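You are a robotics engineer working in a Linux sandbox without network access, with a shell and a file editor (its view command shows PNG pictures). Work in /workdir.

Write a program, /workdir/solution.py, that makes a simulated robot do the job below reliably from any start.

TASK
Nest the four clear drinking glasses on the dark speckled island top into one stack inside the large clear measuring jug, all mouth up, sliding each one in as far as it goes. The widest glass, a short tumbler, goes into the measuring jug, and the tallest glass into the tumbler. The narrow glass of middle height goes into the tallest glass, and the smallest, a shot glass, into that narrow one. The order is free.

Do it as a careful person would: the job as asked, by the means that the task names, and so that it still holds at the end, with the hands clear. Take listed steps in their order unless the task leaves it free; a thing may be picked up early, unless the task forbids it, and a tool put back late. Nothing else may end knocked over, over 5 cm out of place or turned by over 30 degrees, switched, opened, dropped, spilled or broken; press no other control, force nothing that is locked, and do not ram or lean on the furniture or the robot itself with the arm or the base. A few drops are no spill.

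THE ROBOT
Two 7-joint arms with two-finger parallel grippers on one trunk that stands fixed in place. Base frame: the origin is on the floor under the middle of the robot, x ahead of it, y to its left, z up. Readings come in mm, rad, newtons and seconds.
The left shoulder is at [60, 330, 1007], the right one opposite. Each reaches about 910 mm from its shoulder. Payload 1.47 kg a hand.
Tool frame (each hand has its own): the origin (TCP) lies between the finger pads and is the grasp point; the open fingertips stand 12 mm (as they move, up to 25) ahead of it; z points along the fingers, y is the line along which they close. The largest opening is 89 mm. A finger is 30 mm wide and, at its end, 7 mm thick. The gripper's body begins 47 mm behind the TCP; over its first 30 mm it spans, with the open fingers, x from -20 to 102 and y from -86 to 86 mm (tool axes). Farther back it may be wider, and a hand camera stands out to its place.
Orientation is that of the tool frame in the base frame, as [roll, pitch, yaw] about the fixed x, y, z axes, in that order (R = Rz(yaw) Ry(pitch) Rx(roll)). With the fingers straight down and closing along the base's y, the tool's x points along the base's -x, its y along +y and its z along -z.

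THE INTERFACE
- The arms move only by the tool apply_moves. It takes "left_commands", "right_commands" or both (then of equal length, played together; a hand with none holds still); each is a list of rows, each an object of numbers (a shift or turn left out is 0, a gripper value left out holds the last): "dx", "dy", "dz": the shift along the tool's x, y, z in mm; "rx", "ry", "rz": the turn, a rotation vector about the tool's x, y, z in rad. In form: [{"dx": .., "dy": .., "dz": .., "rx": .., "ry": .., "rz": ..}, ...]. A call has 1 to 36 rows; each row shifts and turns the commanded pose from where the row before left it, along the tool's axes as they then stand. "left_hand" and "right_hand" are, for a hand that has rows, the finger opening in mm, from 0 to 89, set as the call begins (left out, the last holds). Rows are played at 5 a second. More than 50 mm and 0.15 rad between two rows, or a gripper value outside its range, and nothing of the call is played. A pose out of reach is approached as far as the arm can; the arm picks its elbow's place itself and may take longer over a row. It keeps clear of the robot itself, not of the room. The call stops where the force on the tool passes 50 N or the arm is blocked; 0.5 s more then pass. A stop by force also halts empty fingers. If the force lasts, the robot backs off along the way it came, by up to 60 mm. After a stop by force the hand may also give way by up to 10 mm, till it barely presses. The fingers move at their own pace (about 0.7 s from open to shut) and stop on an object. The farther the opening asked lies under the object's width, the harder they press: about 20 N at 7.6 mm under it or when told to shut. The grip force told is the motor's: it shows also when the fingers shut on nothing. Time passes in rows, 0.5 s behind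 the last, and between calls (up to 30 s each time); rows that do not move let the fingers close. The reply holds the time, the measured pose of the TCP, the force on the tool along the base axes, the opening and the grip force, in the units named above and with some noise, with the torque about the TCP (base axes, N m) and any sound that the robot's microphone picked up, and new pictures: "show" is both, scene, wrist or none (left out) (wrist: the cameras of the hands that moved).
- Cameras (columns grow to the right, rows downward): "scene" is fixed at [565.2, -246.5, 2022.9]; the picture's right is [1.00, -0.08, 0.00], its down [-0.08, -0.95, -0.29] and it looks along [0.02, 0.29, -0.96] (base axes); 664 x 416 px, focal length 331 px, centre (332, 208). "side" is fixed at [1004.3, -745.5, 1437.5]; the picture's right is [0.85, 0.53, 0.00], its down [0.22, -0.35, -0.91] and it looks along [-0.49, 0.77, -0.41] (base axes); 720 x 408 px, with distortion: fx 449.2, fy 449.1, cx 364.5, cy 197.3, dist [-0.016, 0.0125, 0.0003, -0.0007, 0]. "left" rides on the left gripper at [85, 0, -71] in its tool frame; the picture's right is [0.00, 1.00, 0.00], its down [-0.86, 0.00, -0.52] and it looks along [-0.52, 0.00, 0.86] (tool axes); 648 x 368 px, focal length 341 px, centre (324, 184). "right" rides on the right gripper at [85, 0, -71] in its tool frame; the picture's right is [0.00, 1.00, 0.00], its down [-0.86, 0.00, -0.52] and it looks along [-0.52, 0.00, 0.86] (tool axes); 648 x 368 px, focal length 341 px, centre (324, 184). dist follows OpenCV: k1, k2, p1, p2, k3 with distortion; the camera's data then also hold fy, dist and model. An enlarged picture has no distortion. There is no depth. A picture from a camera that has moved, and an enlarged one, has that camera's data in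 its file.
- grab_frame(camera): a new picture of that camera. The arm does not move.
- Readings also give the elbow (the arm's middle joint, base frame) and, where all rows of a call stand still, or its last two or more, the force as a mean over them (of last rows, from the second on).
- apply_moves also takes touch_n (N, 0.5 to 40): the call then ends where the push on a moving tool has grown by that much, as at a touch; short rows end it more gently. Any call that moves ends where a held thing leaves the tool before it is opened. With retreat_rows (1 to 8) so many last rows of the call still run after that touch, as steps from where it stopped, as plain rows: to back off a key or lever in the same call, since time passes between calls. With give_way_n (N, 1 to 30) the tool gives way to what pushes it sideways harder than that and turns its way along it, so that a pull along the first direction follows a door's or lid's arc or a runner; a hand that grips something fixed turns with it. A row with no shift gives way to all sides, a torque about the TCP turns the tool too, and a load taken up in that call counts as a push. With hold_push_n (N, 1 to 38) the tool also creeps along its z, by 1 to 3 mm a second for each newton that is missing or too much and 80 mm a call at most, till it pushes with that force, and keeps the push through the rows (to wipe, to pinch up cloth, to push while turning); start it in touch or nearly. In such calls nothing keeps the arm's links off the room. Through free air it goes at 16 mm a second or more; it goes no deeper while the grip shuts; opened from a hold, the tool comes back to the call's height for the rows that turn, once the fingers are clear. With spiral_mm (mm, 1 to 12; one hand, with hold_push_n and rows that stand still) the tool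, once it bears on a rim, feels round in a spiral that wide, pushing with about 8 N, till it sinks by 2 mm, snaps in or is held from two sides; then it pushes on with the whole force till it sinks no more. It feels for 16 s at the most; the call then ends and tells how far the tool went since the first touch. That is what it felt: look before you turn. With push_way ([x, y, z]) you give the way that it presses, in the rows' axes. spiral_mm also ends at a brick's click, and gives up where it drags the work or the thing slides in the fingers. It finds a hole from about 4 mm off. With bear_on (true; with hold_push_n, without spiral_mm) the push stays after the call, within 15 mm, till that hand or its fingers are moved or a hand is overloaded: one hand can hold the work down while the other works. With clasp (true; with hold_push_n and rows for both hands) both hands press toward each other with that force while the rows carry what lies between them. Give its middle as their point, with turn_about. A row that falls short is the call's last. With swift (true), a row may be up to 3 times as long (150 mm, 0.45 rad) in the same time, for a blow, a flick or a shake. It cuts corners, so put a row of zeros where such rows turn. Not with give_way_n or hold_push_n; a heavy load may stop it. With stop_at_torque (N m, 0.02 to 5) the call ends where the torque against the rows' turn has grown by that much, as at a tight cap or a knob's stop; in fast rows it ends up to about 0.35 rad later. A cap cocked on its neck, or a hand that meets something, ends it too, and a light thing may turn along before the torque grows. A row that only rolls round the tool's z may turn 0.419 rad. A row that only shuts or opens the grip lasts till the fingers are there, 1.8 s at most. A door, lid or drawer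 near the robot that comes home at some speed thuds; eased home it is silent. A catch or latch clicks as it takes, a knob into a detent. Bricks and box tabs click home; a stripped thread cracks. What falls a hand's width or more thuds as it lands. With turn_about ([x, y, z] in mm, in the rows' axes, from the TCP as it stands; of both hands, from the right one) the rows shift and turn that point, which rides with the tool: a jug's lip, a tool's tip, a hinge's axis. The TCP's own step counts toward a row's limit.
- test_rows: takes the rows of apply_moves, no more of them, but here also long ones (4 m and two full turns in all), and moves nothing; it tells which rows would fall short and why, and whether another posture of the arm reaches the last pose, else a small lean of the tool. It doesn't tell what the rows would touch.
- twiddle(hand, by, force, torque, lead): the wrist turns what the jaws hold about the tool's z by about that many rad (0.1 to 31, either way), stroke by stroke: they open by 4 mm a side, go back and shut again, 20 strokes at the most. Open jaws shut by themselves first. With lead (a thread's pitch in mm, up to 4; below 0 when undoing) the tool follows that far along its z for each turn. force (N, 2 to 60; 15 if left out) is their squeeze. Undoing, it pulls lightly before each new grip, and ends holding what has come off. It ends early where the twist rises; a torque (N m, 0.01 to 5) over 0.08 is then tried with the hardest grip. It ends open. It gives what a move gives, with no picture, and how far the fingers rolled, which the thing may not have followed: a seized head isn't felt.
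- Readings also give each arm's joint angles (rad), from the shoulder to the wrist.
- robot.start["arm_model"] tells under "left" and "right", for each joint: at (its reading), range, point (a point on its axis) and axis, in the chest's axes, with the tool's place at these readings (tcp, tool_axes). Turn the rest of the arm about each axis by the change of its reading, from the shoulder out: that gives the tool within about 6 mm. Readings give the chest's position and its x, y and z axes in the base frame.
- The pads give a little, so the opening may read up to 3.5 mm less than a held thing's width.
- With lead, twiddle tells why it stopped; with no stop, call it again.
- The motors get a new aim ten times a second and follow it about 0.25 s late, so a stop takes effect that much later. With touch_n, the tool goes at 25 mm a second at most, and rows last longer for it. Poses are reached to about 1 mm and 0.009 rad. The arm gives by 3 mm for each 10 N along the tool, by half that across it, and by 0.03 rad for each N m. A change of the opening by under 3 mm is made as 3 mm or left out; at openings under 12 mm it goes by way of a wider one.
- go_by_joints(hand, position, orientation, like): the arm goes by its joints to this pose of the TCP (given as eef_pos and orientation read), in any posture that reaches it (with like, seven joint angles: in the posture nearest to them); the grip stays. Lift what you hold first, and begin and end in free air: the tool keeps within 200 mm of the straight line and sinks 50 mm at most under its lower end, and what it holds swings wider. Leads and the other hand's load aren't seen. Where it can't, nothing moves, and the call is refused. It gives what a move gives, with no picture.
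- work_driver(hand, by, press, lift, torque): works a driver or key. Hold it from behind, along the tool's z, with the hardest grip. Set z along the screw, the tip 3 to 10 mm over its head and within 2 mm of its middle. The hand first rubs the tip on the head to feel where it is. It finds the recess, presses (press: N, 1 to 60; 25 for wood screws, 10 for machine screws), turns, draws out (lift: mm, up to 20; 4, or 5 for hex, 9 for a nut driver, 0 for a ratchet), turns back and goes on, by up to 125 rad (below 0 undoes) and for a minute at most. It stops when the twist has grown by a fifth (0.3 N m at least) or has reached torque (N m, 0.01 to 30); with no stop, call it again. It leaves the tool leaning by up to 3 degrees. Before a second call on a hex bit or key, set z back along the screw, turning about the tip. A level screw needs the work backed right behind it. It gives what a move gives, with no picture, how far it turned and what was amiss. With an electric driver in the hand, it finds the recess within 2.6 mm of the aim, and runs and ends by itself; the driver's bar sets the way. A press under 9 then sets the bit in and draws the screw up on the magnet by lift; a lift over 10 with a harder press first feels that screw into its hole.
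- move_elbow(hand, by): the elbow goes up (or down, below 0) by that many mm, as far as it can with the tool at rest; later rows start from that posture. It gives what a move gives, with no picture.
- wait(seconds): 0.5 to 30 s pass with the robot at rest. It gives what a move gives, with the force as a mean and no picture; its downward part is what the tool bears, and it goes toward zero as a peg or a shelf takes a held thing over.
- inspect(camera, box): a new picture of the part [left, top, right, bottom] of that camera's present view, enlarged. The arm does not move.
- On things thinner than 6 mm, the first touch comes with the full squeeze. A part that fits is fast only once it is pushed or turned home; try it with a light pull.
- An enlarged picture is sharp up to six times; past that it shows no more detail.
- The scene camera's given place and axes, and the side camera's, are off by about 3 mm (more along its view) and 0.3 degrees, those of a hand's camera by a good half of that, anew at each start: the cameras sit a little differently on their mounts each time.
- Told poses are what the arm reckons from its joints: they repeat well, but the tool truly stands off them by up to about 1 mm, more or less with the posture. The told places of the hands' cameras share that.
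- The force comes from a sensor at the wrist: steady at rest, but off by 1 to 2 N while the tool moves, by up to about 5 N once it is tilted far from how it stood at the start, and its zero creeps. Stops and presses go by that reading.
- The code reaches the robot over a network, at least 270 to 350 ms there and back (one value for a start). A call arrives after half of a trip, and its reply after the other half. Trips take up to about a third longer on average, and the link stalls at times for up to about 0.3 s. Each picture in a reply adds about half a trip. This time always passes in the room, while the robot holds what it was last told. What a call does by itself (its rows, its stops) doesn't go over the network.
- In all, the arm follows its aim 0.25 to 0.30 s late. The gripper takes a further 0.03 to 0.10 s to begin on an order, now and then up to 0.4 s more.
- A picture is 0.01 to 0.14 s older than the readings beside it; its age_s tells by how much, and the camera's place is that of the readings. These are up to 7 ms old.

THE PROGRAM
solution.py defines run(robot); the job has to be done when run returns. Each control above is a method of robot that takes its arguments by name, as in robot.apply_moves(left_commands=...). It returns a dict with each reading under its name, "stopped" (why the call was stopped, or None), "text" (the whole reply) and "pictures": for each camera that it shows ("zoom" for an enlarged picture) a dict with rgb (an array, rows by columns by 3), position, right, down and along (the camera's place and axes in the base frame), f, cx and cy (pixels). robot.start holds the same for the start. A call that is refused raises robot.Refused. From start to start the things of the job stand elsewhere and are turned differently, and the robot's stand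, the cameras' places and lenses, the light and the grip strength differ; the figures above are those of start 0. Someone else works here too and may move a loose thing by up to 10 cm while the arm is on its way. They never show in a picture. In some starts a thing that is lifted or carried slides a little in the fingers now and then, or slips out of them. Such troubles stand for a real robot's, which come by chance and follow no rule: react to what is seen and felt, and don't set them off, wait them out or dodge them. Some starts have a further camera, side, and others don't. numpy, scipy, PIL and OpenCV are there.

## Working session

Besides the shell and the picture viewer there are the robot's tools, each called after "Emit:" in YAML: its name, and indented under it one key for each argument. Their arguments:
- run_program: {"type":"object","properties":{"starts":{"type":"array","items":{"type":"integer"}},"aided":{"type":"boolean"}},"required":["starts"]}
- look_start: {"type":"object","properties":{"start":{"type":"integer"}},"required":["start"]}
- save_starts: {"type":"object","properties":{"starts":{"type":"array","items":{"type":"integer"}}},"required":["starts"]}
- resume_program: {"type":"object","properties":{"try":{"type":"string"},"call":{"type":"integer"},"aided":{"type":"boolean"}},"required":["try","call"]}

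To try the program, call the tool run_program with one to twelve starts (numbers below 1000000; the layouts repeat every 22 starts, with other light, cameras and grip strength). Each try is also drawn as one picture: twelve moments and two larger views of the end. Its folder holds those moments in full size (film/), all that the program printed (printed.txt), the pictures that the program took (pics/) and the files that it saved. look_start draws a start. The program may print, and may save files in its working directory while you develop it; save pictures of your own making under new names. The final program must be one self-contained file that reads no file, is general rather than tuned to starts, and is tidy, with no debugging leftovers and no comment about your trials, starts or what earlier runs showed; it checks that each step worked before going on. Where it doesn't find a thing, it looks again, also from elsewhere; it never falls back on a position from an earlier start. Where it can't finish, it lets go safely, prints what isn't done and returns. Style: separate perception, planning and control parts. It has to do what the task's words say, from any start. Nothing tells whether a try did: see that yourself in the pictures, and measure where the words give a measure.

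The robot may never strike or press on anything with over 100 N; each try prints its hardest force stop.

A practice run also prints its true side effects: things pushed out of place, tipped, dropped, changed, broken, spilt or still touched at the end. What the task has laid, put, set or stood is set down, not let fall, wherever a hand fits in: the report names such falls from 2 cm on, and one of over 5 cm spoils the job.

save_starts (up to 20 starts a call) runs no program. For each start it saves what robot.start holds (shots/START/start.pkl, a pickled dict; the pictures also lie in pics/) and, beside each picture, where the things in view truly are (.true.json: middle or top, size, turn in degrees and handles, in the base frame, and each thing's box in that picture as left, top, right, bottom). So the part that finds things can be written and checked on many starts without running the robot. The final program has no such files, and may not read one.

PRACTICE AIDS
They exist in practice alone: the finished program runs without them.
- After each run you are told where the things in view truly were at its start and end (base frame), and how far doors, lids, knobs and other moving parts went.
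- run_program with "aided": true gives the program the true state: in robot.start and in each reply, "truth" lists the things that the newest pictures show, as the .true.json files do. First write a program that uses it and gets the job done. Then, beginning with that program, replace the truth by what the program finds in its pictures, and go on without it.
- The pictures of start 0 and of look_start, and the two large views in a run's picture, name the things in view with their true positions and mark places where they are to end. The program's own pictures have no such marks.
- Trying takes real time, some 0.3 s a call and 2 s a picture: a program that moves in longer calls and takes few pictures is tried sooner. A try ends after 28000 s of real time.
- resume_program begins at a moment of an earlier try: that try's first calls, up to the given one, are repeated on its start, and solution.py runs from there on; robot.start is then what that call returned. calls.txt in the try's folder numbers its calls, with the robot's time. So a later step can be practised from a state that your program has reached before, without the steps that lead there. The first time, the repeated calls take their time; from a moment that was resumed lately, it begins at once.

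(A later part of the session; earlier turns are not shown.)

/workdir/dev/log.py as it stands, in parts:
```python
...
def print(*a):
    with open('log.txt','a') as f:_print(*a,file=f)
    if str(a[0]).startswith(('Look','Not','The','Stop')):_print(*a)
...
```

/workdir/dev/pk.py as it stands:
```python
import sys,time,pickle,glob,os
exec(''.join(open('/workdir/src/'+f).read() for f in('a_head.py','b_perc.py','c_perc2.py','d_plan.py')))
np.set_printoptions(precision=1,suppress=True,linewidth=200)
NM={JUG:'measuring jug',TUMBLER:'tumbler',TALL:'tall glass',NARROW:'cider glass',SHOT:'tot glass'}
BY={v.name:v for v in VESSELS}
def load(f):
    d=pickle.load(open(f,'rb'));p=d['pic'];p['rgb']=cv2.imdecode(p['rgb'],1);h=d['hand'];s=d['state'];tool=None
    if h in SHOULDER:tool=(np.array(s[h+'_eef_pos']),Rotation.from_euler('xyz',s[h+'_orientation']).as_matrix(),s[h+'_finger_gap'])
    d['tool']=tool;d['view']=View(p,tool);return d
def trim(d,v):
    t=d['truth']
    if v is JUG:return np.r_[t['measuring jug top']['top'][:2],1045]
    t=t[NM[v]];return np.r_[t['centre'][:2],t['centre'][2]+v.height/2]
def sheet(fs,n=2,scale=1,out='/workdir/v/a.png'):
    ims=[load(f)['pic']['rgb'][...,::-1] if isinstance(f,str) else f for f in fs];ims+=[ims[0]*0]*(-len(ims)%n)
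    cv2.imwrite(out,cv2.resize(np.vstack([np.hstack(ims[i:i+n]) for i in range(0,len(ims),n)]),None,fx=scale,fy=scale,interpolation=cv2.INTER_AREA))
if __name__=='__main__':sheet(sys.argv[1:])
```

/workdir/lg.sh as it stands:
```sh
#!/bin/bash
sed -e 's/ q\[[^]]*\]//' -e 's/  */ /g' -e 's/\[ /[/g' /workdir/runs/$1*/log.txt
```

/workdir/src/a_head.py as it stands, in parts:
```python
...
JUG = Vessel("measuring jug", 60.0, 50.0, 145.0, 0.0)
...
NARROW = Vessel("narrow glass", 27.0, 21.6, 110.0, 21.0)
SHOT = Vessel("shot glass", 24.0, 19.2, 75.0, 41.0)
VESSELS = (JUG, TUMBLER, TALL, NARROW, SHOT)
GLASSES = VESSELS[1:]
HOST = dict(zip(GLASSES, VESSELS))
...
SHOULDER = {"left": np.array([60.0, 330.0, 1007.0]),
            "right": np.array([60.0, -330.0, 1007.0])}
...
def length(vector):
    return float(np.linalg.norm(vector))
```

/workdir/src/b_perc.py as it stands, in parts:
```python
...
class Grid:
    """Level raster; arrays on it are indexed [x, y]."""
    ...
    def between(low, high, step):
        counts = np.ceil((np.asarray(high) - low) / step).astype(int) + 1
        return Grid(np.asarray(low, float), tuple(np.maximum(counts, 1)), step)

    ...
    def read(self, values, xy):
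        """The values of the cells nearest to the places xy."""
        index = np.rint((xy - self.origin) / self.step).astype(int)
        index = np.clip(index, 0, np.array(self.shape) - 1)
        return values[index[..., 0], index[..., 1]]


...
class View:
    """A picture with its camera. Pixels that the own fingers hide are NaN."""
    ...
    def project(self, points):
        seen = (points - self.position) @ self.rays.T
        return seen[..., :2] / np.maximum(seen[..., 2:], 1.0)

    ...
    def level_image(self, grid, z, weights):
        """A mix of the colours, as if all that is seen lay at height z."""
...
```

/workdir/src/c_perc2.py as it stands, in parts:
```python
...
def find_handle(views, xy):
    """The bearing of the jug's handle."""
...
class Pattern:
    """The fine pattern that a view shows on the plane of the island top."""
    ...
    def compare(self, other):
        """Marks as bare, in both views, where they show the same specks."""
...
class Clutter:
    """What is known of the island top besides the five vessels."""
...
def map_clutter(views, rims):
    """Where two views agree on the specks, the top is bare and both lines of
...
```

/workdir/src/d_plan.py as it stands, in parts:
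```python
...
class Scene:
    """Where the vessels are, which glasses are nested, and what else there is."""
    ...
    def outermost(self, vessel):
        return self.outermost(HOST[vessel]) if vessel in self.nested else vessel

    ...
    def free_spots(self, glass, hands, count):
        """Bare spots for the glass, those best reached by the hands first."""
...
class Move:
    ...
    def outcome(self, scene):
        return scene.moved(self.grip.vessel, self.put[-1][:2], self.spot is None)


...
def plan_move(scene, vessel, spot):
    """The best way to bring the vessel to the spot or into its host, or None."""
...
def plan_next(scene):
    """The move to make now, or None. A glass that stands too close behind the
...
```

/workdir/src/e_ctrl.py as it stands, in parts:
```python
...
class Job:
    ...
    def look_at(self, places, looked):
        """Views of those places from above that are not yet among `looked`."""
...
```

```bash
cd /workdir && ls runs/017_start53 runs/017_start16; ./lg.sh 017_start53 | tail -40; cat runs/017_start53/printed.txt
```

```text
runs/017_start16:
calls.txt
film
film.png
log.txt
p003_overview.pkl
p004_overview.pkl
p005_overview.pkl
p006_overview.pkl
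p008_look_at.pkl
p010_look_at.pkl
p012_look_at.pkl
p014_look_at.pkl
p016_look_at.pkl
p019_look_at.pkl
p021_look_at.pkl
p023_look_at.pkl
p025_look_at.pkl
p030_take.pkl
p033_lift.pkl
p035_lift.pkl
p039_aim.pkl
p057_check_placed.pkl
p064_take.pkl
p067_lift.pkl
p069_lift.pkl
p076_overview.pkl
p077_overview.pkl
p078_overview.pkl
p079_overview.pkl
p081_look_at.pkl
p083_look_at.pkl
p085_look_at.pkl
p087_look_at.pkl
p090_look_at.pkl
p092_look_at.pkl
p094_look_at.pkl
p097_look_at.pkl
p099_look_at.pkl
p101_look_at.pkl
p103_look_at.pkl
p105_look_at.pkl
p107_look_at.pkl
p110_look_at.pkl
p112_look_at.pkl
p114_look_at.pkl
p116_look_at.pkl
p118_look_at.pkl
p121_look_at.pkl
pics
printed.txt
s025.pkl
solution.py

runs/017_start53:
calls.txt
film
film.png
log.txt
p003_overview.pkl
p004_overview.pkl
p005_overview.pkl
p006_overview.pkl
p008_look_at.pkl
p010_look_at.pkl
p012_look_at.pkl
p014_look_at.pkl
p017_look_at.pkl
p019_look_at.pkl
p021_look_at.pkl
p023_look_at.pkl
p025_look_at.pkl
p027_look_at.pkl
p031_take.pkl
p034_lift.pkl
p036_lift.pkl
p042_check_placed.pkl
p049_take.pkl
p052_lift.pkl
p054_lift.pkl
p062_check_placed.pkl
p068_take.pkl
p071_lift.pkl
p073_lift.pkl
p079_check_placed.pkl
p087_take.pkl
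p090_lift.pkl
p092_lift.pkl
p098_overview.pkl
p099_overview.pkl
p100_overview.pkl
p101_overview.pkl
p103_look_at.pkl
p105_look_at.pkl
p107_look_at.pkl
p109_look_at.pkl
p112_look_at.pkl
p114_look_at.pkl
p116_look_at.pkl
p118_look_at.pkl
p120_look_at.pkl
p122_look_at.pkl
p125_look_at.pkl
p127_look_at.pkl
p129_look_at.pkl
p131_look_at.pkl
p133_look_at.pkl
p135_look_at.pkl
p137_look_at.pkl
p140_look_at.pkl
p142_look_at.pkl
p144_look_at.pkl
p146_look_at.pkl
p148_look_at.pkl
pics
printed.txt
s027.pkl
solution.py
115 t235.8 swing/go r [634.3 -258.7 1260.4] gap 16.1/0 F[-0.3 -0.9 -0.4]
116 t237.7 look_at/view r [635. -258. 1259.2] gap 16.1/0 F[-0.1 -0.8 0.1]
117 t240.7 swing/go r [437.5 -227.6 1260.9] gap 16.1/0 F[-0.2 -0.9 0. ]
118 t242.5 look_at/view r [437.5 -227.6 1260.8] gap 16.1/0 F[-0.4 -0.9 0. ]
119 t245.6 swing/go r [608.6 -145.9 1260.5] gap 16.1/0 F[-0.1 -0.8 0.1]
120 t247.4 look_at/view r [608.7 -144.7 1259.2] gap 16.1/0 F[0. -0.8 0.1]
121 t250.5 swing/go r [395.3 -129.3 1259.4] gap 16.1/0 F[0. -1.3 0.1]
122 t252.3 look_at/view r [395.4 -129.3 1259.4] gap 16.1/0 F[0.1 -1.2 0. ]
123 t255.8 use/park r [321.2 -547.8 1260.2] gap 16.1/0 F[0.1 -0.2 -0.3]
124 t258.6 swing/go l [422.7 845.1 1258.9] gap 10.1/0 F[-0.5 -0.2 -0.2]
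125 t259.7 look_at/view l [422.7 845.5 1258.9] gap 10.1/0 F[-0.4 0. -0.6]
126 t262.6 swing/go l [252.8 602.7 1258.6] gap 10.1/0 F[-0.2 0.2 -0.7]
127 t263.6 look_at/view l [253. 603. 1258.8] gap 10.1/0 F[-0.2 0.1 -0.6]
128 t265.8 swing/go l [348.7 497.2 1260.1] gap 10.1/0 F[-0.2 0.2 -0.3]
129 t266.8 look_at/view l [348.4 497.5 1260.2] gap 10.1/0 F[0. -0.3 -0.4]
130 t269.8 swing/go l [606.6 644. 1260. ] gap 10.1/0 F[-0.2 -0.7 -0.9]
131 t270.8 look_at/view l [606.3 643.9 1260.1] gap 10.1/0 F[-0.1 -0.4 -0.2]
132 t273.6 swing/go l [688. 385. 1260.4] gap 10.1/0 F[0. -0.3 0.1]
133 t274.6 look_at/view l [687.9 384.9 1260.4] gap 10.1/0 F[-0.2 -0.3 -0.4]
134 t278.4 swing/go l [374.7 215.9 1260. ] gap 10.1/0 F[-0.3 -0.8 0.1]
135 t280.2 look_at/view l [373.7 215.8 1259.9] gap 10.1/0 F[0.1 -1. -0.2]
136 t283.0 swing/go l [651.5 113.6 1262.6] gap 10.1/0 F[-0.7 -0.7 0.8]
137 t284.0 look_at/view l [652. 114. 1260.9] gap 10.1/0 F[0. -1.2 -0.2]
138 t286.3 use/park l [319.5 548.6 1260.1] gap 10.1/0 F[0.1 0. -0.2]
139 t289.8 swing/go r [419.7 -847.2 1259.7] gap 16.1/0 F[0. -0.2 -0.5]
140 t290.8 look_at/view r [419.8 -847.1 1259.6] gap 16.1/0 F[-0.1 -0.3 -0.3]
141 t294.4 swing/go r [252.1 -603.9 1259.7] gap 16.1/0 F[-0.1 -0.4 -0.4]
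142 t296.2 look_at/view r [252.2 -604. 1259.7] gap 16.1/0 F[-0.2 -0.2 -0.5]
143 t298.5 swing/go r [348.7 -496. 1260.2] gap 16.1/0 F[0. -0.5 -0.1]
144 t299.6 look_at/view r [348.4 -496.5 1260.3] gap 16.1/0 F[0. -0.7 0. ]
145 t303.2 swing/go r [605.9 -643.3 1259.3] gap 16.1/0 F[-0.3 -0.1 -0.3]
146 t305.1 look_at/view r [606.9 -643.7 1258.9] gap 16.1/0 F[-0.2 -0.7 -0.3]
147 t307.8 swing/go r [687.8 -385.4 1260.7] gap 16.1/0 F[-0.3 -0.9 -0.1]
148 t308.9 look_at/view r [687.8 -385.5 1260.8] gap 16.1/0 F[-0.4 -0.8 -0.1]
Stopping: the shot glass is nowhere seen standing.
149 t311.5 <module>/park r [319.9 -548.9 1260.3] gap 16.1/0 F[0. -0.2 0. ]
Not done: the tumbler is not in the measuring jug.
Not done: the tall glass is not in the tumbler.
Not done: the narrow glass is not in the tall glass.
Not done: the shot glass is not in the narrow glass.
Looking again: stopped in row 15 (left hand): the held thing left the tool; the commanded pose is now the measured one.
Stopping: the shot glass is nowhere seen standing.
Not done: the tumbler is not in the measuring jug.
Not done: the tall glass is not in the tumbler.
Not done: the narrow glass is not in the tall glass.
Not done: the shot glass is not in the narrow glass.
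```

```bash
cd /workdir && for d in runs/01[4-7]_*; do n=$(grep -c "left the tool" $d/log.txt); s=$(grep -c "slid in" $d/log.txt); m=$(grep -c "^MOVE" $d/log.txt); echo "$(basename $d) moves=$m out=$n slid=$s $(grep -h Stopping $d/printed.txt)"; done; grep -h "STOP.*left the tool" runs/0*/log.txt | sed -e 's/ q\[[^]]*\]//' -e 's/  */ /g' | cut -c1-260
```

```text
014_start0 moves=2 out=0 slid=0 
014_start1 moves=4 out=0 slid=0 
014_start14 moves=3 out=0 slid=0 
014_start2 moves=4 out=0 slid=0 
014_start4 moves=5 out=4 slid=0 
014_start5 moves=7 out=0 slid=0 
014_start7 moves=7 out=0 slid=0 
014_start8 moves=4 out=0 slid=0 
015_start0 moves=4 out=0 slid=0 
015_start10 moves=4 out=0 slid=0 
015_start11 moves=4 out=0 slid=0 
015_start12 moves=10 out=2 slid=0 
015_start13 moves=5 out=0 slid=0 
015_start14 moves=4 out=0 slid=0 
015_start15 moves=4 out=0 slid=0 
015_start3 moves=4 out=0 slid=0 
015_start4 moves=5 out=0 slid=0 
015_start6 moves=4 out=0 slid=0 
015_start7 moves=10 out=3 slid=0 
015_start8 moves=5 out=2 slid=0 
016_start12 moves=4 out=0 slid=0 
016_start16 moves=6 out=0 slid=0 
016_start17 moves=6 out=0 slid=0 
016_start18 moves=4 out=0 slid=0 
016_start19 moves=4 out=0 slid=0 
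016_start20 moves=4 out=0 slid=0 
016_start21 moves=4 out=0 slid=0 
016_start4 moves=5 out=2 slid=0 
016_start5 moves=7 out=0 slid=0 
016_start7 moves=7 out=0 slid=0 
016_start8 moves=5 out=0 slid=0 
016_start9 moves=7 out=0 slid=0 
017_start16 moves=2 out=2 slid=0 Stopping: the narrow glass is nowhere seen standing.
017_start17 moves=4 out=0 slid=0 
017_start40 moves=4 out=0 slid=0 
017_start41 moves=5 out=0 slid=1 
017_start44 moves=4 out=2 slid=0 Stopping: no safe move is left.
017_start45 moves=4 out=0 slid=0 Stopping: no safe move is left.
017_start46 moves=4 out=0 slid=0 
017_start48 moves=4 out=0 slid=0 
017_start49 moves=7 out=0 slid=0 
017_start51 moves=8 out=2 slid=0 
017_start52 moves=4 out=0 slid=0 
017_start53 moves=4 out=2 slid=0 Stopping: the shot glass is nowhere seen standing.
 36 t 78.5 take/go l [ 729.1 -167.2 1006.7] gap 0.0/23 F[-0.2 2. -0.3] HELD [ 3.2 -0.5 -15.4] tilt 0 STOP stopped in row 4 (left hand): the held thing left the tool; the commanded pose is now the measured one
119 t246.2 travel/go r [ 523.1 70.4 1158.6] gap 0.0/21 F[-0.1 -0.4 0.6] HELD [-52791.7 39202.2 -61047. ] tilt 18 [tumbler now [-65040 -4914 -59952 18 0]] STOP stopped in row 6 (right hand): the held thing left the tool; the commanded pose is now the measured o
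 37 t 80.0 travel/go l [ 531.2 -3.9 1143.9] gap 0.0/21 F[ 0.2 -0.4 0.7] HELD [-50567.1 -42112.3 -61098. ] tilt 102 [tumbler now [-65090 -4892 -60010 102 0]] STOP stopped in row 5 (left hand): the held thing left the tool; the commanded pose is now the measured
 53 t121.4 travel/go r [ 933.5 -194.1 1045.5] gap 0.0/20 F[-0.2 0.1 0.1] HELD [-62.1 30.5 -81.2] tilt 88 [shot glass now [ 894 -150 922 88 0]] STOP stopped in row 2 (right hand): the held thing left the tool; the commanded pose is now the measured one
450 t980.4 travel/feel r [ 599.7 -188. 1180.9] gap 0.0/13 F[-0.1 0. 0.7] HELD [ 114.9 -52.9 -180. ] tilt 87 [tall glass now [ 726 -209 930 87 0]] STOP stopped in row 6 (right hand): the held thing left the tool; the commanded pose is now the measured one SOUND
 37 t 79.0 travel/go l [ 591.6 542.3 1183.4] gap 0.9/4 F[ 0. 0.4 -0.1] [narrow glass now [612 499 959 16 0]] STOP stopped in row 6 (left hand): the held thing left the tool; the commanded pose is now the measured one SOUND heard: thud
124 t242.4 travel/go r [ 503.9 -236.7 1119.5] gap 13.7/3 F[-0.2 -0.2 0.2] [tall glass now [ 511 -235 971 2 0]] [narrow glass now [ 511 -235 979 3 -2]] [shot glass now [ 511 -236 1003 3 -2]] STOP stopped in row 4 (right hand): the held thing left the tool; the 
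 71 t157.8 travel/go r [ 611.2 155.4 1185.9] gap 0.0/18 F[-1.3 1.9 0.5] HELD [ 48.8 97.5 -197.2] tilt 88 [narrow glass now [588 265 925 88 0]] [shot glass now [577 286 925 88 0]] STOP stopped in row 4 (right hand): the held thing left the tool; the commanded p
 88 t211.2 lift/go r [ 901.3 -89.9 1007.9] gap 20.1/3 F[-0.8 0.2 -0.8] STOP stopped in row 6 (right hand): the held thing left the tool; the commanded pose is now the measured one
159 t349.0 lift/go l [ 518.2 298.2 1034.1] gap 0.0/22 F[-0.8 0. 1.3] HELD [ 0.3 0.1 -28.1] tilt 0 [tumbler now [523 298 950 0 0]] STOP stopped in row 6 (left hand): the held thing left the tool; the commanded pose is now the measured one
 93 t201.2 travel/go l [ 540. 4.4 1081.2] gap 0.0/22 F[ 0. -0.4 -0.4] HELD [ 85.1 -55.8 -114.4] tilt 87 [shot glass now [581 -91 922 87 0]] STOP stopped in row 15 (left hand): the held thing left the tool; the commanded pose is now the measured one
```

```bash
cd /workdir && python - <<'E'
exec(open('dev/pk.py').read().split("if __name__")[0])
for r,v in (('017_start53',SHOT),('017_start16',NARROW)):
    for f in sorted(glob.glob(f'runs/{r}/p*look_at.pkl')):
        d=load(f)
        if NM[v] in d['fresh'] and d['truth'][NM[v]]['tilt']>30:
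            print(f,d['view'].project(np.array(d['truth'][NM[v]]['centre'])))
    print(d['truth'][NM[v]]); print(d['truth'][NM[SHOT]])
E
```

```text
runs/017_start53/p103_look_at.pkl [758.  282.8]
runs/017_start53/p105_look_at.pkl [635.5 176.9]
runs/017_start53/p107_look_at.pkl [602.3 210.3]
runs/017_start53/p109_look_at.pkl [489.8 159. ]
runs/017_start53/p112_look_at.pkl [ 77.8 258.6]
runs/017_start53/p114_look_at.pkl [180.5 205.4]
runs/017_start53/p116_look_at.pkl [200.1 351.2]
runs/017_start53/p118_look_at.pkl [262.7 186.8]
runs/017_start53/p120_look_at.pkl [281.7 329.9]
runs/017_start53/p122_look_at.pkl [364.7 185.5]
runs/017_start53/p125_look_at.pkl [1091.4 1177.4]
runs/017_start53/p127_look_at.pkl [947.5 714.2]
runs/017_start53/p129_look_at.pkl [851.8 411.8]
runs/017_start53/p131_look_at.pkl [938.5 733.2]
runs/017_start53/p133_look_at.pkl [750.3 457.6]
runs/017_start53/p135_look_at.pkl [512.4  85.5]
runs/017_start53/p137_look_at.pkl [535.8 304.4]
runs/017_start53/p140_look_at.pkl [-196.7  849.6]
runs/017_start53/p142_look_at.pkl [-110.9  488.6]
runs/017_start53/p144_look_at.pkl [ -3.8 302.3]
runs/017_start53/p146_look_at.pkl [-58.3 590.8]
runs/017_start53/p148_look_at.pkl [112.8 438.4]
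{'name': 'tot glass', 'centre': [517.0, -122.0, 921.0], 'size': [48.0, 46.0, 75.0], 'yaw': 22.0, 'tilt': 88, 'foot_top_z': [887.0, 955.0]}
{'name': 'tot glass', 'centre': [517.0, -122.0, 921.0], 'size': [48.0, 46.0, 75.0], 'yaw': 22.0, 'tilt': 88, 'foot_top_z': [887.0, 955.0]}
runs/017_start16/p081_look_at.pkl [360.  181.6]
runs/017_start16/p083_look_at.pkl [255.7 186.7]
runs/017_start16/p085_look_at.pkl [235.5 338.1]
runs/017_start16/p087_look_at.pkl [191.9 167.6]
runs/017_start16/p090_look_at.pkl [-161.9  189.7]
runs/017_start16/p092_look_at.pkl [-7.1 75.8]
runs/017_start16/p094_look_at.pkl [ 93.5 151.1]
runs/017_start16/p097_look_at.pkl [774.3 650.1]
runs/017_start16/p099_look_at.pkl [708.7 337.3]
runs/017_start16/p101_look_at.pkl [565.2 197.8]
runs/017_start16/p103_look_at.pkl [602.3 452.9]
runs/017_start16/p105_look_at.pkl [415.  362.1]
runs/017_start16/p107_look_at.pkl [403.9 130.2]
runs/017_start16/p110_look_at.pkl [-680.5 1366.6]
runs/017_start16/p112_look_at.pkl [-474.3  825.8]
runs/017_start16/p114_look_at.pkl [-334.6  416. ]
runs/017_start16/p116_look_at.pkl [-468.9  755.3]
runs/017_start16/p118_look_at.pkl [-220.1  410.6]
runs/017_start16/p121_look_at.pkl [374.4 274.6]
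{'name': 'cider glass', 'centre': [585.0, 264.0, 924.0], 'size': [54.0, 51.0, 110.0], 'yaw': 23.0, 'tilt': 88, 'foot_top_z': [889.0, 959.0]}
{'name': 'tot glass', 'centre': [574.0, 285.0, 925.0], 'size': [48.0, 46.0, 75.0], 'yaw': 27.0, 'tilt': 89, 'foot_top_z': [891.0, 958.0]}
```

```bash
cd /workdir && python - <<'E'
exec(open('dev/pk.py').read().split("if __name__")[0])
ims=[]
for r,v,ns in (('017_start53',SHOT,(109,114,118,122,135,137)),('017_start16',NARROW,(81,83,87,94,101,121))):
    for n in ns:
        d=load(f'runs/{r}/p{n:03d}_look_at.pkl')
        c=d['view'].project(np.array(d['truth'][NM[v]]['centre']))
        im=cv2.getRectSubPix(d['pic']['rgb'][...,::-1].copy(),(150,150),tuple(map(float,c)))
        ims.append(cv2.resize(im,None,fx=1.6,fy=1.6,interpolation=cv2.INTER_CUBIC))
        print(n,d['truth'][NM[v]]['centre'],d['truth'][NM[v]]['yaw'])
sheet(ims,6)
s=pickle.load(open('shots/0/start.pkl','rb'))
for j in s['arm_model']['left']['joints'] if 'joints' in s['arm_model']['left'] else s['arm_model']['left'].items():print(j)
E
grep -H "locate.*moved [0-9][0-9]" runs/01[4-7]*/log.txt -B2 | grep -E "locate|view" | cut -c1-90 | head -40
```

```text
109 [517.0, -122.0, 921.0] 22.0
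114 [517.0, -122.0, 921.0] 22.0
118 [517.0, -122.0, 921.0] 22.0
122 [517.0, -122.0, 921.0] 22.0
135 [517.0, -122.0, 921.0] 22.0
137 [517.0, -122.0, 921.0] 22.0
81 [585.0, 264.0, 924.0] 23.0
83 [585.0, 264.0, 924.0] 23.0
87 [585.0, 264.0, 924.0] 23.0
94 [585.0, 264.0, 924.0] 23.0
101 [585.0, 264.0, 924.0] 23.0
121 [585.0, 264.0, 924.0] 23.0
('at', [1.24477, -0.43563, -0.48782, 1.59802, -0.2131, 1.93016, -2.41763])
('range', [[-3.05433, 3.05433], [-2.02458, 2.05949], [-3.05433, 3.05433], [-0.05236, 3.15905], [-3.05433, 3.05433], [-1.65806, 3.10669], [-3.05433, 3.05433]])
('point', [[60.0, 330.0, 0.0], [60.0, 330.0, 0.0], [20.4, 447.1, 265.6], [57.2, 415.2, 285.2], [289.3, 232.8, 475.4], [289.3, 232.8, 475.4], [346.1, 182.9, 378.1]])
('axis', [[0.0, 0.0, -1.0], [0.9473, 0.3204, 0.0], [0.1352, -0.3997, -0.9066], [0.7006, 0.6856, -0.1978], [-0.704, 0.6191, -0.3479], [0.6602, 0.7511, 0.0005], [0.0026, -0.003, 1.0]])
('slides', [False, False, False, False, False, False, False])
('tcp', [345.7, 183.4, 228.3])
('tool_axes', [[-1.0, -0.0029, 0.0026], [-0.0029, 1.0, 0.0031], [-0.0026, 0.003, -1.0]])
runs/015_start13/log.txt- 81 t163.0 take/view l [ 569.   196.5 1054.2] gap 88.9/0 F[-0.2  
runs/015_start13/log.txt:       locate tumbler moved 95.2 err [-0.5  0.8]
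runs/016_start8/log.txt- 70 t143.8 take/view r [ 739.3 -187.4 1030.9] gap 70.7/0 F[-0.1  0
runs/016_start8/log.txt:       locate shot glass moved 66.3 err [ 2.3 -3.1]
runs/017_start45/log.txt-120 t289.9 take/view l [ 559.3  -19.3 1053.6] gap 88.4/0 F[ 1.  -
runs/017_start45/log.txt:       locate tumbler moved 91.9 err [ 1.5 -1.3]
```

View /workdir/v/a.png

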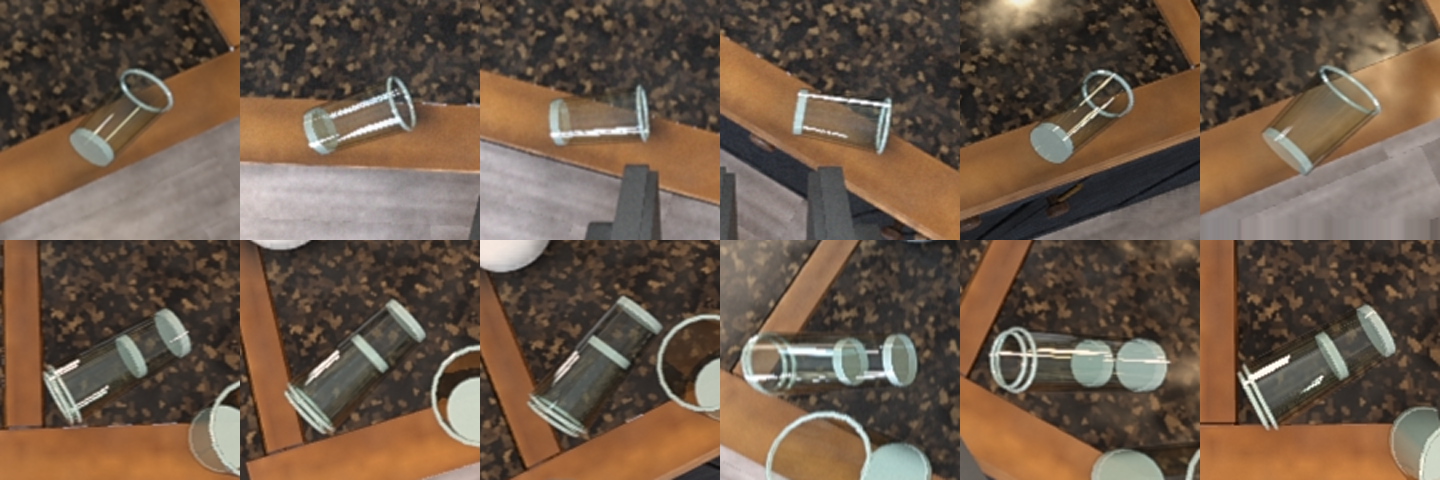

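```bash
cd /workdir && cp -r src src_v2 && cat > dev/scenes.py <<'E'
exec(open('/workdir/dev/pk.py').read().split("if __name__")[0])
def surveys(run):
    """lists of loaded pictures, one list for each survey"""
    out=[];prev=None
    for f in sorted(glob.glob(run+'/p*.pkl')):
        kind=f[:-4].split('/')[-1][5:]
        if kind=='overview' and prev!='overview':out.append([])
        if kind in('overview','look_at'):out[-1].append(f)
        prev=kind
    return out
def views_of(fs):
    ds=[load(f) for f in fs];t=[d['pic'] for d in ds[:4]]
    rgb=np.vstack([np.hstack([t[0]['rgb'],t[1]['rgb']]),np.hstack([t[2]['rgb'],t[3]['rgb']])])
    return [View({**t[0],'rgb':rgb})]+[d['view'] for d in ds[4:]],ds
def to_scene(s):
    return Scene({BY[k]:p for k,p in s['places'].items()},s['handle'],Clutter(Grid(**s['grid']),s['distance'],s['room']),frozenset(BY[n] for n in s['nested']),s['home'])
def all_scenes():
    return {k:to_scene(s) for k,s in pickle.load(open('/workdir/dev/scenes.pkl','rb')).items()}
if len(sys.argv)>1 and sys.argv[1]=='make':
    out={}
    for run in sorted(glob.glob('runs/01[5-7]_*'),reverse=True):
        lay=int(run.split('start')[1])%22
        if lay in out:continue
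        views,ds=views_of(surveys(run)[0]);d=ds[-1]
        places={v:trim(d,v)[:2] for v in VESSELS}
        c=map_clutter(views,{v:trim(d,v) for v in VESSELS})
        out[lay]=dict(places={v.name:p for v,p in places.items()},handle=find_handle(views,places[JUG]),nested=[],home=None,grid=vars(c.grid),distance=c.distance,room=c.room)
    pickle.dump(dict(sorted(out.items())),open('dev/scenes.pkl','wb'));print(sorted(out))
E
time python dev/scenes.py make
cat > dev/p1.py <<'E'
exec(open('/workdir/dev/scenes.py').read())
def sim(scene):
    out=[]
    for _ in range(12):
        if len(scene.nested)==4 and scene.jug_home is None:return True,out
        m=plan_next(scene)
        if m is None:break
        g=m.grip
        out.append('%s:%s%s L%d d%d'%(g.hand[0],g.vessel.name[:4],'' if m.spot is None else '*',g.lean,length(m.pick[1][:2]-m.put[-1][:2])))
        if g.vessel is JUG and scene.jug_home is None:scene=replace(scene,jug_home=scene.places[JUG])
        scene=m.outcome(scene)
    return False,out
def glass_moves2(scene, glass, may_stand):
    spots=[None] if scene.outermost(HOST[glass]) is JUG and scene.jug_home is None else []
    if may_stand:spots += scene.free_spots(glass, SHOULDER, 1)
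    return list(filter(None, (plan_move(scene, glass, spot) for spot in spots)))
if sys.argv[1]=='single':glass_moves=glass_moves2
for k,s in all_scenes().items():
    t=time.time();ok,o=sim(s);print(k,ok,len(o),' | '.join(o),'%.0fs'%(time.time()-t))
E
(python dev/p1.py any > v/any.txt &  python dev/p1.py single > v/single.txt; wait); cut -d' ' -f1-3 v/any.txt | tr '\n' ';'; echo; cat v/single.txt
```

```text
[0, 1, 2, 3, 4, 5, 6, 7, 8, 9, 10, 11, 12, 13, 14, 15, 16, 17, 18, 19, 20, 21]
0 True 4;1 True 5;2 True 4;3 True 4;4 True 4;5 True 7;6 True 4;7 True 7;8 True 4;9 True 6;10 True 4;11 True 4;12 True 4;13 True 4;14 True 4;15 True 4;16 True 4;17 True 4;18 True 4;19 True 4;20 True 4;21 True 4;
0 False 2 l:tumb L61 d405 | l:tall L70 d469 11s
1 True 4 l:tumb L37 d236 | r:tall L58 d294 | l:narr L43 d405 | r:shot L52 d229 10s
2 True 4 l:tumb L37 d209 | r:tall L52 d299 | l:narr L46 d510 | r:shot L52 d151 2s
3 True 4 l:tumb L13 d285 | r:tall L19 d262 | l:narr L22 d491 | r:shot L16 d159 3s
4 True 5 r:tumb L55 d360 | r:tall L67 d410 | l:narr* L10 d482 | r:narr L70 d349 | r:shot L67 d195 6s
5 True 7 r:meas* L40 d150 | r:shot* L55 d297 | r:meas* L40 d150 | r:tumb L31 d300 | r:tall L37 d144 | r:narr L55 d526 | r:shot L34 d226 7s
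6 True 4 l:tumb L22 d195 | l:tall L31 d220 | l:narr L31 d301 | r:shot L55 d193 6s
7 True 7 l:meas* L31 d70 | r:shot* L67 d487 | l:meas* L31 d70 | l:tumb L37 d373 | l:tall L43 d247 | l:narr L43 d480 | l:shot L40 d226 10s
8 True 4 l:tumb L58 d205 | r:tall L64 d316 | l:narr L70 d620 | r:shot L64 d199 3s
9 True 7 r:meas* L19 d109 | r:shot* L55 d421 | r:meas* L22 d109 | r:tumb L22 d358 | r:tall L28 d281 | r:narr L49 d573 | r:shot L25 d254 9s
10 True 4 l:tumb L25 d237 | r:tall L28 d178 | l:narr L31 d403 | r:shot L49 d225 4s
11 True 4 l:tumb L13 d152 | r:tall L19 d353 | l:narr L19 d296 | r:shot L31 d210 2s
12 True 4 l:tumb L34 d245 | l:tall L40 d463 | l:narr L43 d464 | r:shot L49 d222 2s
13 True 4 l:tumb L37 d234 | l:tall L43 d193 | l:narr L46 d353 | r:shot L55 d228 2s
14 True 4 r:tumb L10 d200 | r:tall L10 d376 | r:narr L28 d439 | r:shot L10 d165 2s
15 True 4 r:tumb L49 d275 | r:tall L58 d175 | r:narr L64 d508 | r:shot L58 d177 3s
16 True 4 l:tumb L28 d244 | l:tall L37 d380 | l:narr L34 d203 | r:shot L37 d158 2s
17 True 4 r:tumb L37 d269 | r:tall L46 d291 | l:narr L70 d652 | r:shot L46 d183 3s
18 True 4 l:tumb L34 d292 | l:tall L40 d454 | l:narr L43 d565 | r:shot L52 d203 2s
19 True 4 r:tumb L28 d213 | r:tall L34 d333 | l:narr L43 d517 | r:shot L55 d200 2s
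20 True 4 r:tumb L19 d295 | r:tall L25 d177 | r:narr L28 d367 | r:shot L49 d180 2s
21 True 4 r:tumb L31 d222 | r:tall L34 d170 | l:narr L49 d507 | r:shot L52 d179 2s
real	0m58.575s
user	0m59.688s
sys	0m0.544s
```

```bash
cd /workdir && python - <<'E'
import sys;sys.argv=['']
exec(open('/workdir/dev/scenes.py').read())
import json,collections
c=collections.defaultdict(list)
sc=all_scenes();ims=[]
for k,s in sc.items():
    t=json.load(open(glob.glob(f'shots/{k}/**/*scene*.true.json',recursive=True)[0]))
    t=t['things'] if isinstance(t,dict) else t
    g=s.clutter.grid
    im=np.zeros((*g.shape,3),np.uint8);im[s.clutter.room>0]=(70,70,70);im[s.clutter.distance==0]=(0,0,200)
    im=cv2.resize(im,None,fx=2,fy=2,interpolation=cv2.INTER_NEAREST)
    px=lambda p:tuple(int(x) for x in ((np.array(p[:2])-g.origin)/3)[::-1])
    for o in t:
        if 'centre' not in o:continue
        if o['name'] not in NM.values():c[o['name']].append((k,o['size'],o['centre'][2]))
        cv2.circle(im,px(o['centre']),int(max(o['size'][:2])/6),(0,255,0) if o['name'] in NM.values() else (255,255,0),2)
    for v in GLASSES:cv2.line(im,px(s.places[v]),px(s.places[JUG]),(0,160,0),1)
    im=cv2.resize(im[::-1,::-1],None,fx=.55,fy=.55,interpolation=cv2.INTER_AREA);o=np.zeros((170,250,3),np.uint8)
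    im=im[20:190,15:265];o[:im.shape[0],:im.shape[1]]=im;cv2.putText(o,str(k),(3,15),0,.5,(255,255,255));ims.append(o)
sheet(ims,6)
for n,l in c.items():print(n,len(l),l[0],l[-1])
E
```

```text
(no output)
```

View /workdir/v/a.png

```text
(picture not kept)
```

```bash
cd /workdir && python - <<'E'
import sys;sys.argv=['']
exec(open('/workdir/dev/scenes.py').read())
ims=[]
for run in ('017_start45','015_start6','015_start10','017_start49','017_start51','015_start15'):
    views,ds=views_of(surveys('runs/'+run)[0]);d=ds[-1]
    places=np.array([trim(d,v)[:2] for v in VESSELS])
    fine = Grid.between(places.min(axis=0) - 380, places.max(axis=0) + 380, Pattern.STEP)
    ps=[Pattern(v,fine) for v in views]
    for a,b in itertools.combinations(ps,2):a.compare(b)
    bare=np.any([p.bare for p in ps],axis=0)
    lab,n=ndimage.label(bare);print(run,sorted(np.bincount(lab.ravel())[1:])[::-1][:8])
    im=np.stack([np.nan_to_num(views[0].level_image(fine,900,np.eye(3,dtype='f')[c])) for c in(2,1,0)],-1)
    im[bare]=im[bare]*.5+(0,110,0)
    o=np.zeros((330,480,3),np.uint8);im=cv2.resize(im[::-1,::-1],None,fx=.55,fy=.55,interpolation=cv2.INTER_AREA)[:330,:480];o[:im.shape[0],:im.shape[1]]=im;ims.append(o)
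sheet(ims,3)
E
```

```text
017_start45 [np.int64(152039), np.int64(720), np.int64(568), np.int64(372), np.int64(253), np.int64(144), np.int64(134), np.int64(124)]
015_start6 [np.int64(118115), np.int64(3115), np.int64(2560), np.int64(1140), np.int64(707), np.int64(615), np.int64(419), np.int64(372)]
015_start10 [np.int64(124407), np.int64(3796), np.int64(736), np.int64(504), np.int64(283), np.int64(153), np.int64(115), np.int64(100)]
017_start49 [np.int64(141808), np.int64(3519), np.int64(331), np.int64(293), np.int64(172), np.int64(170), np.int64(160), np.int64(146)]
017_start51 [np.int64(155947), np.int64(1255), np.int64(546), np.int64(493), np.int64(360), np.int64(268), np.int64(176), np.int64(170)]
015_start15 [np.int64(146248), np.int64(3378), np.int64(2035), np.int64(1568), np.int64(512), np.int64(501), np.int64(193), np.int64(184)]
```

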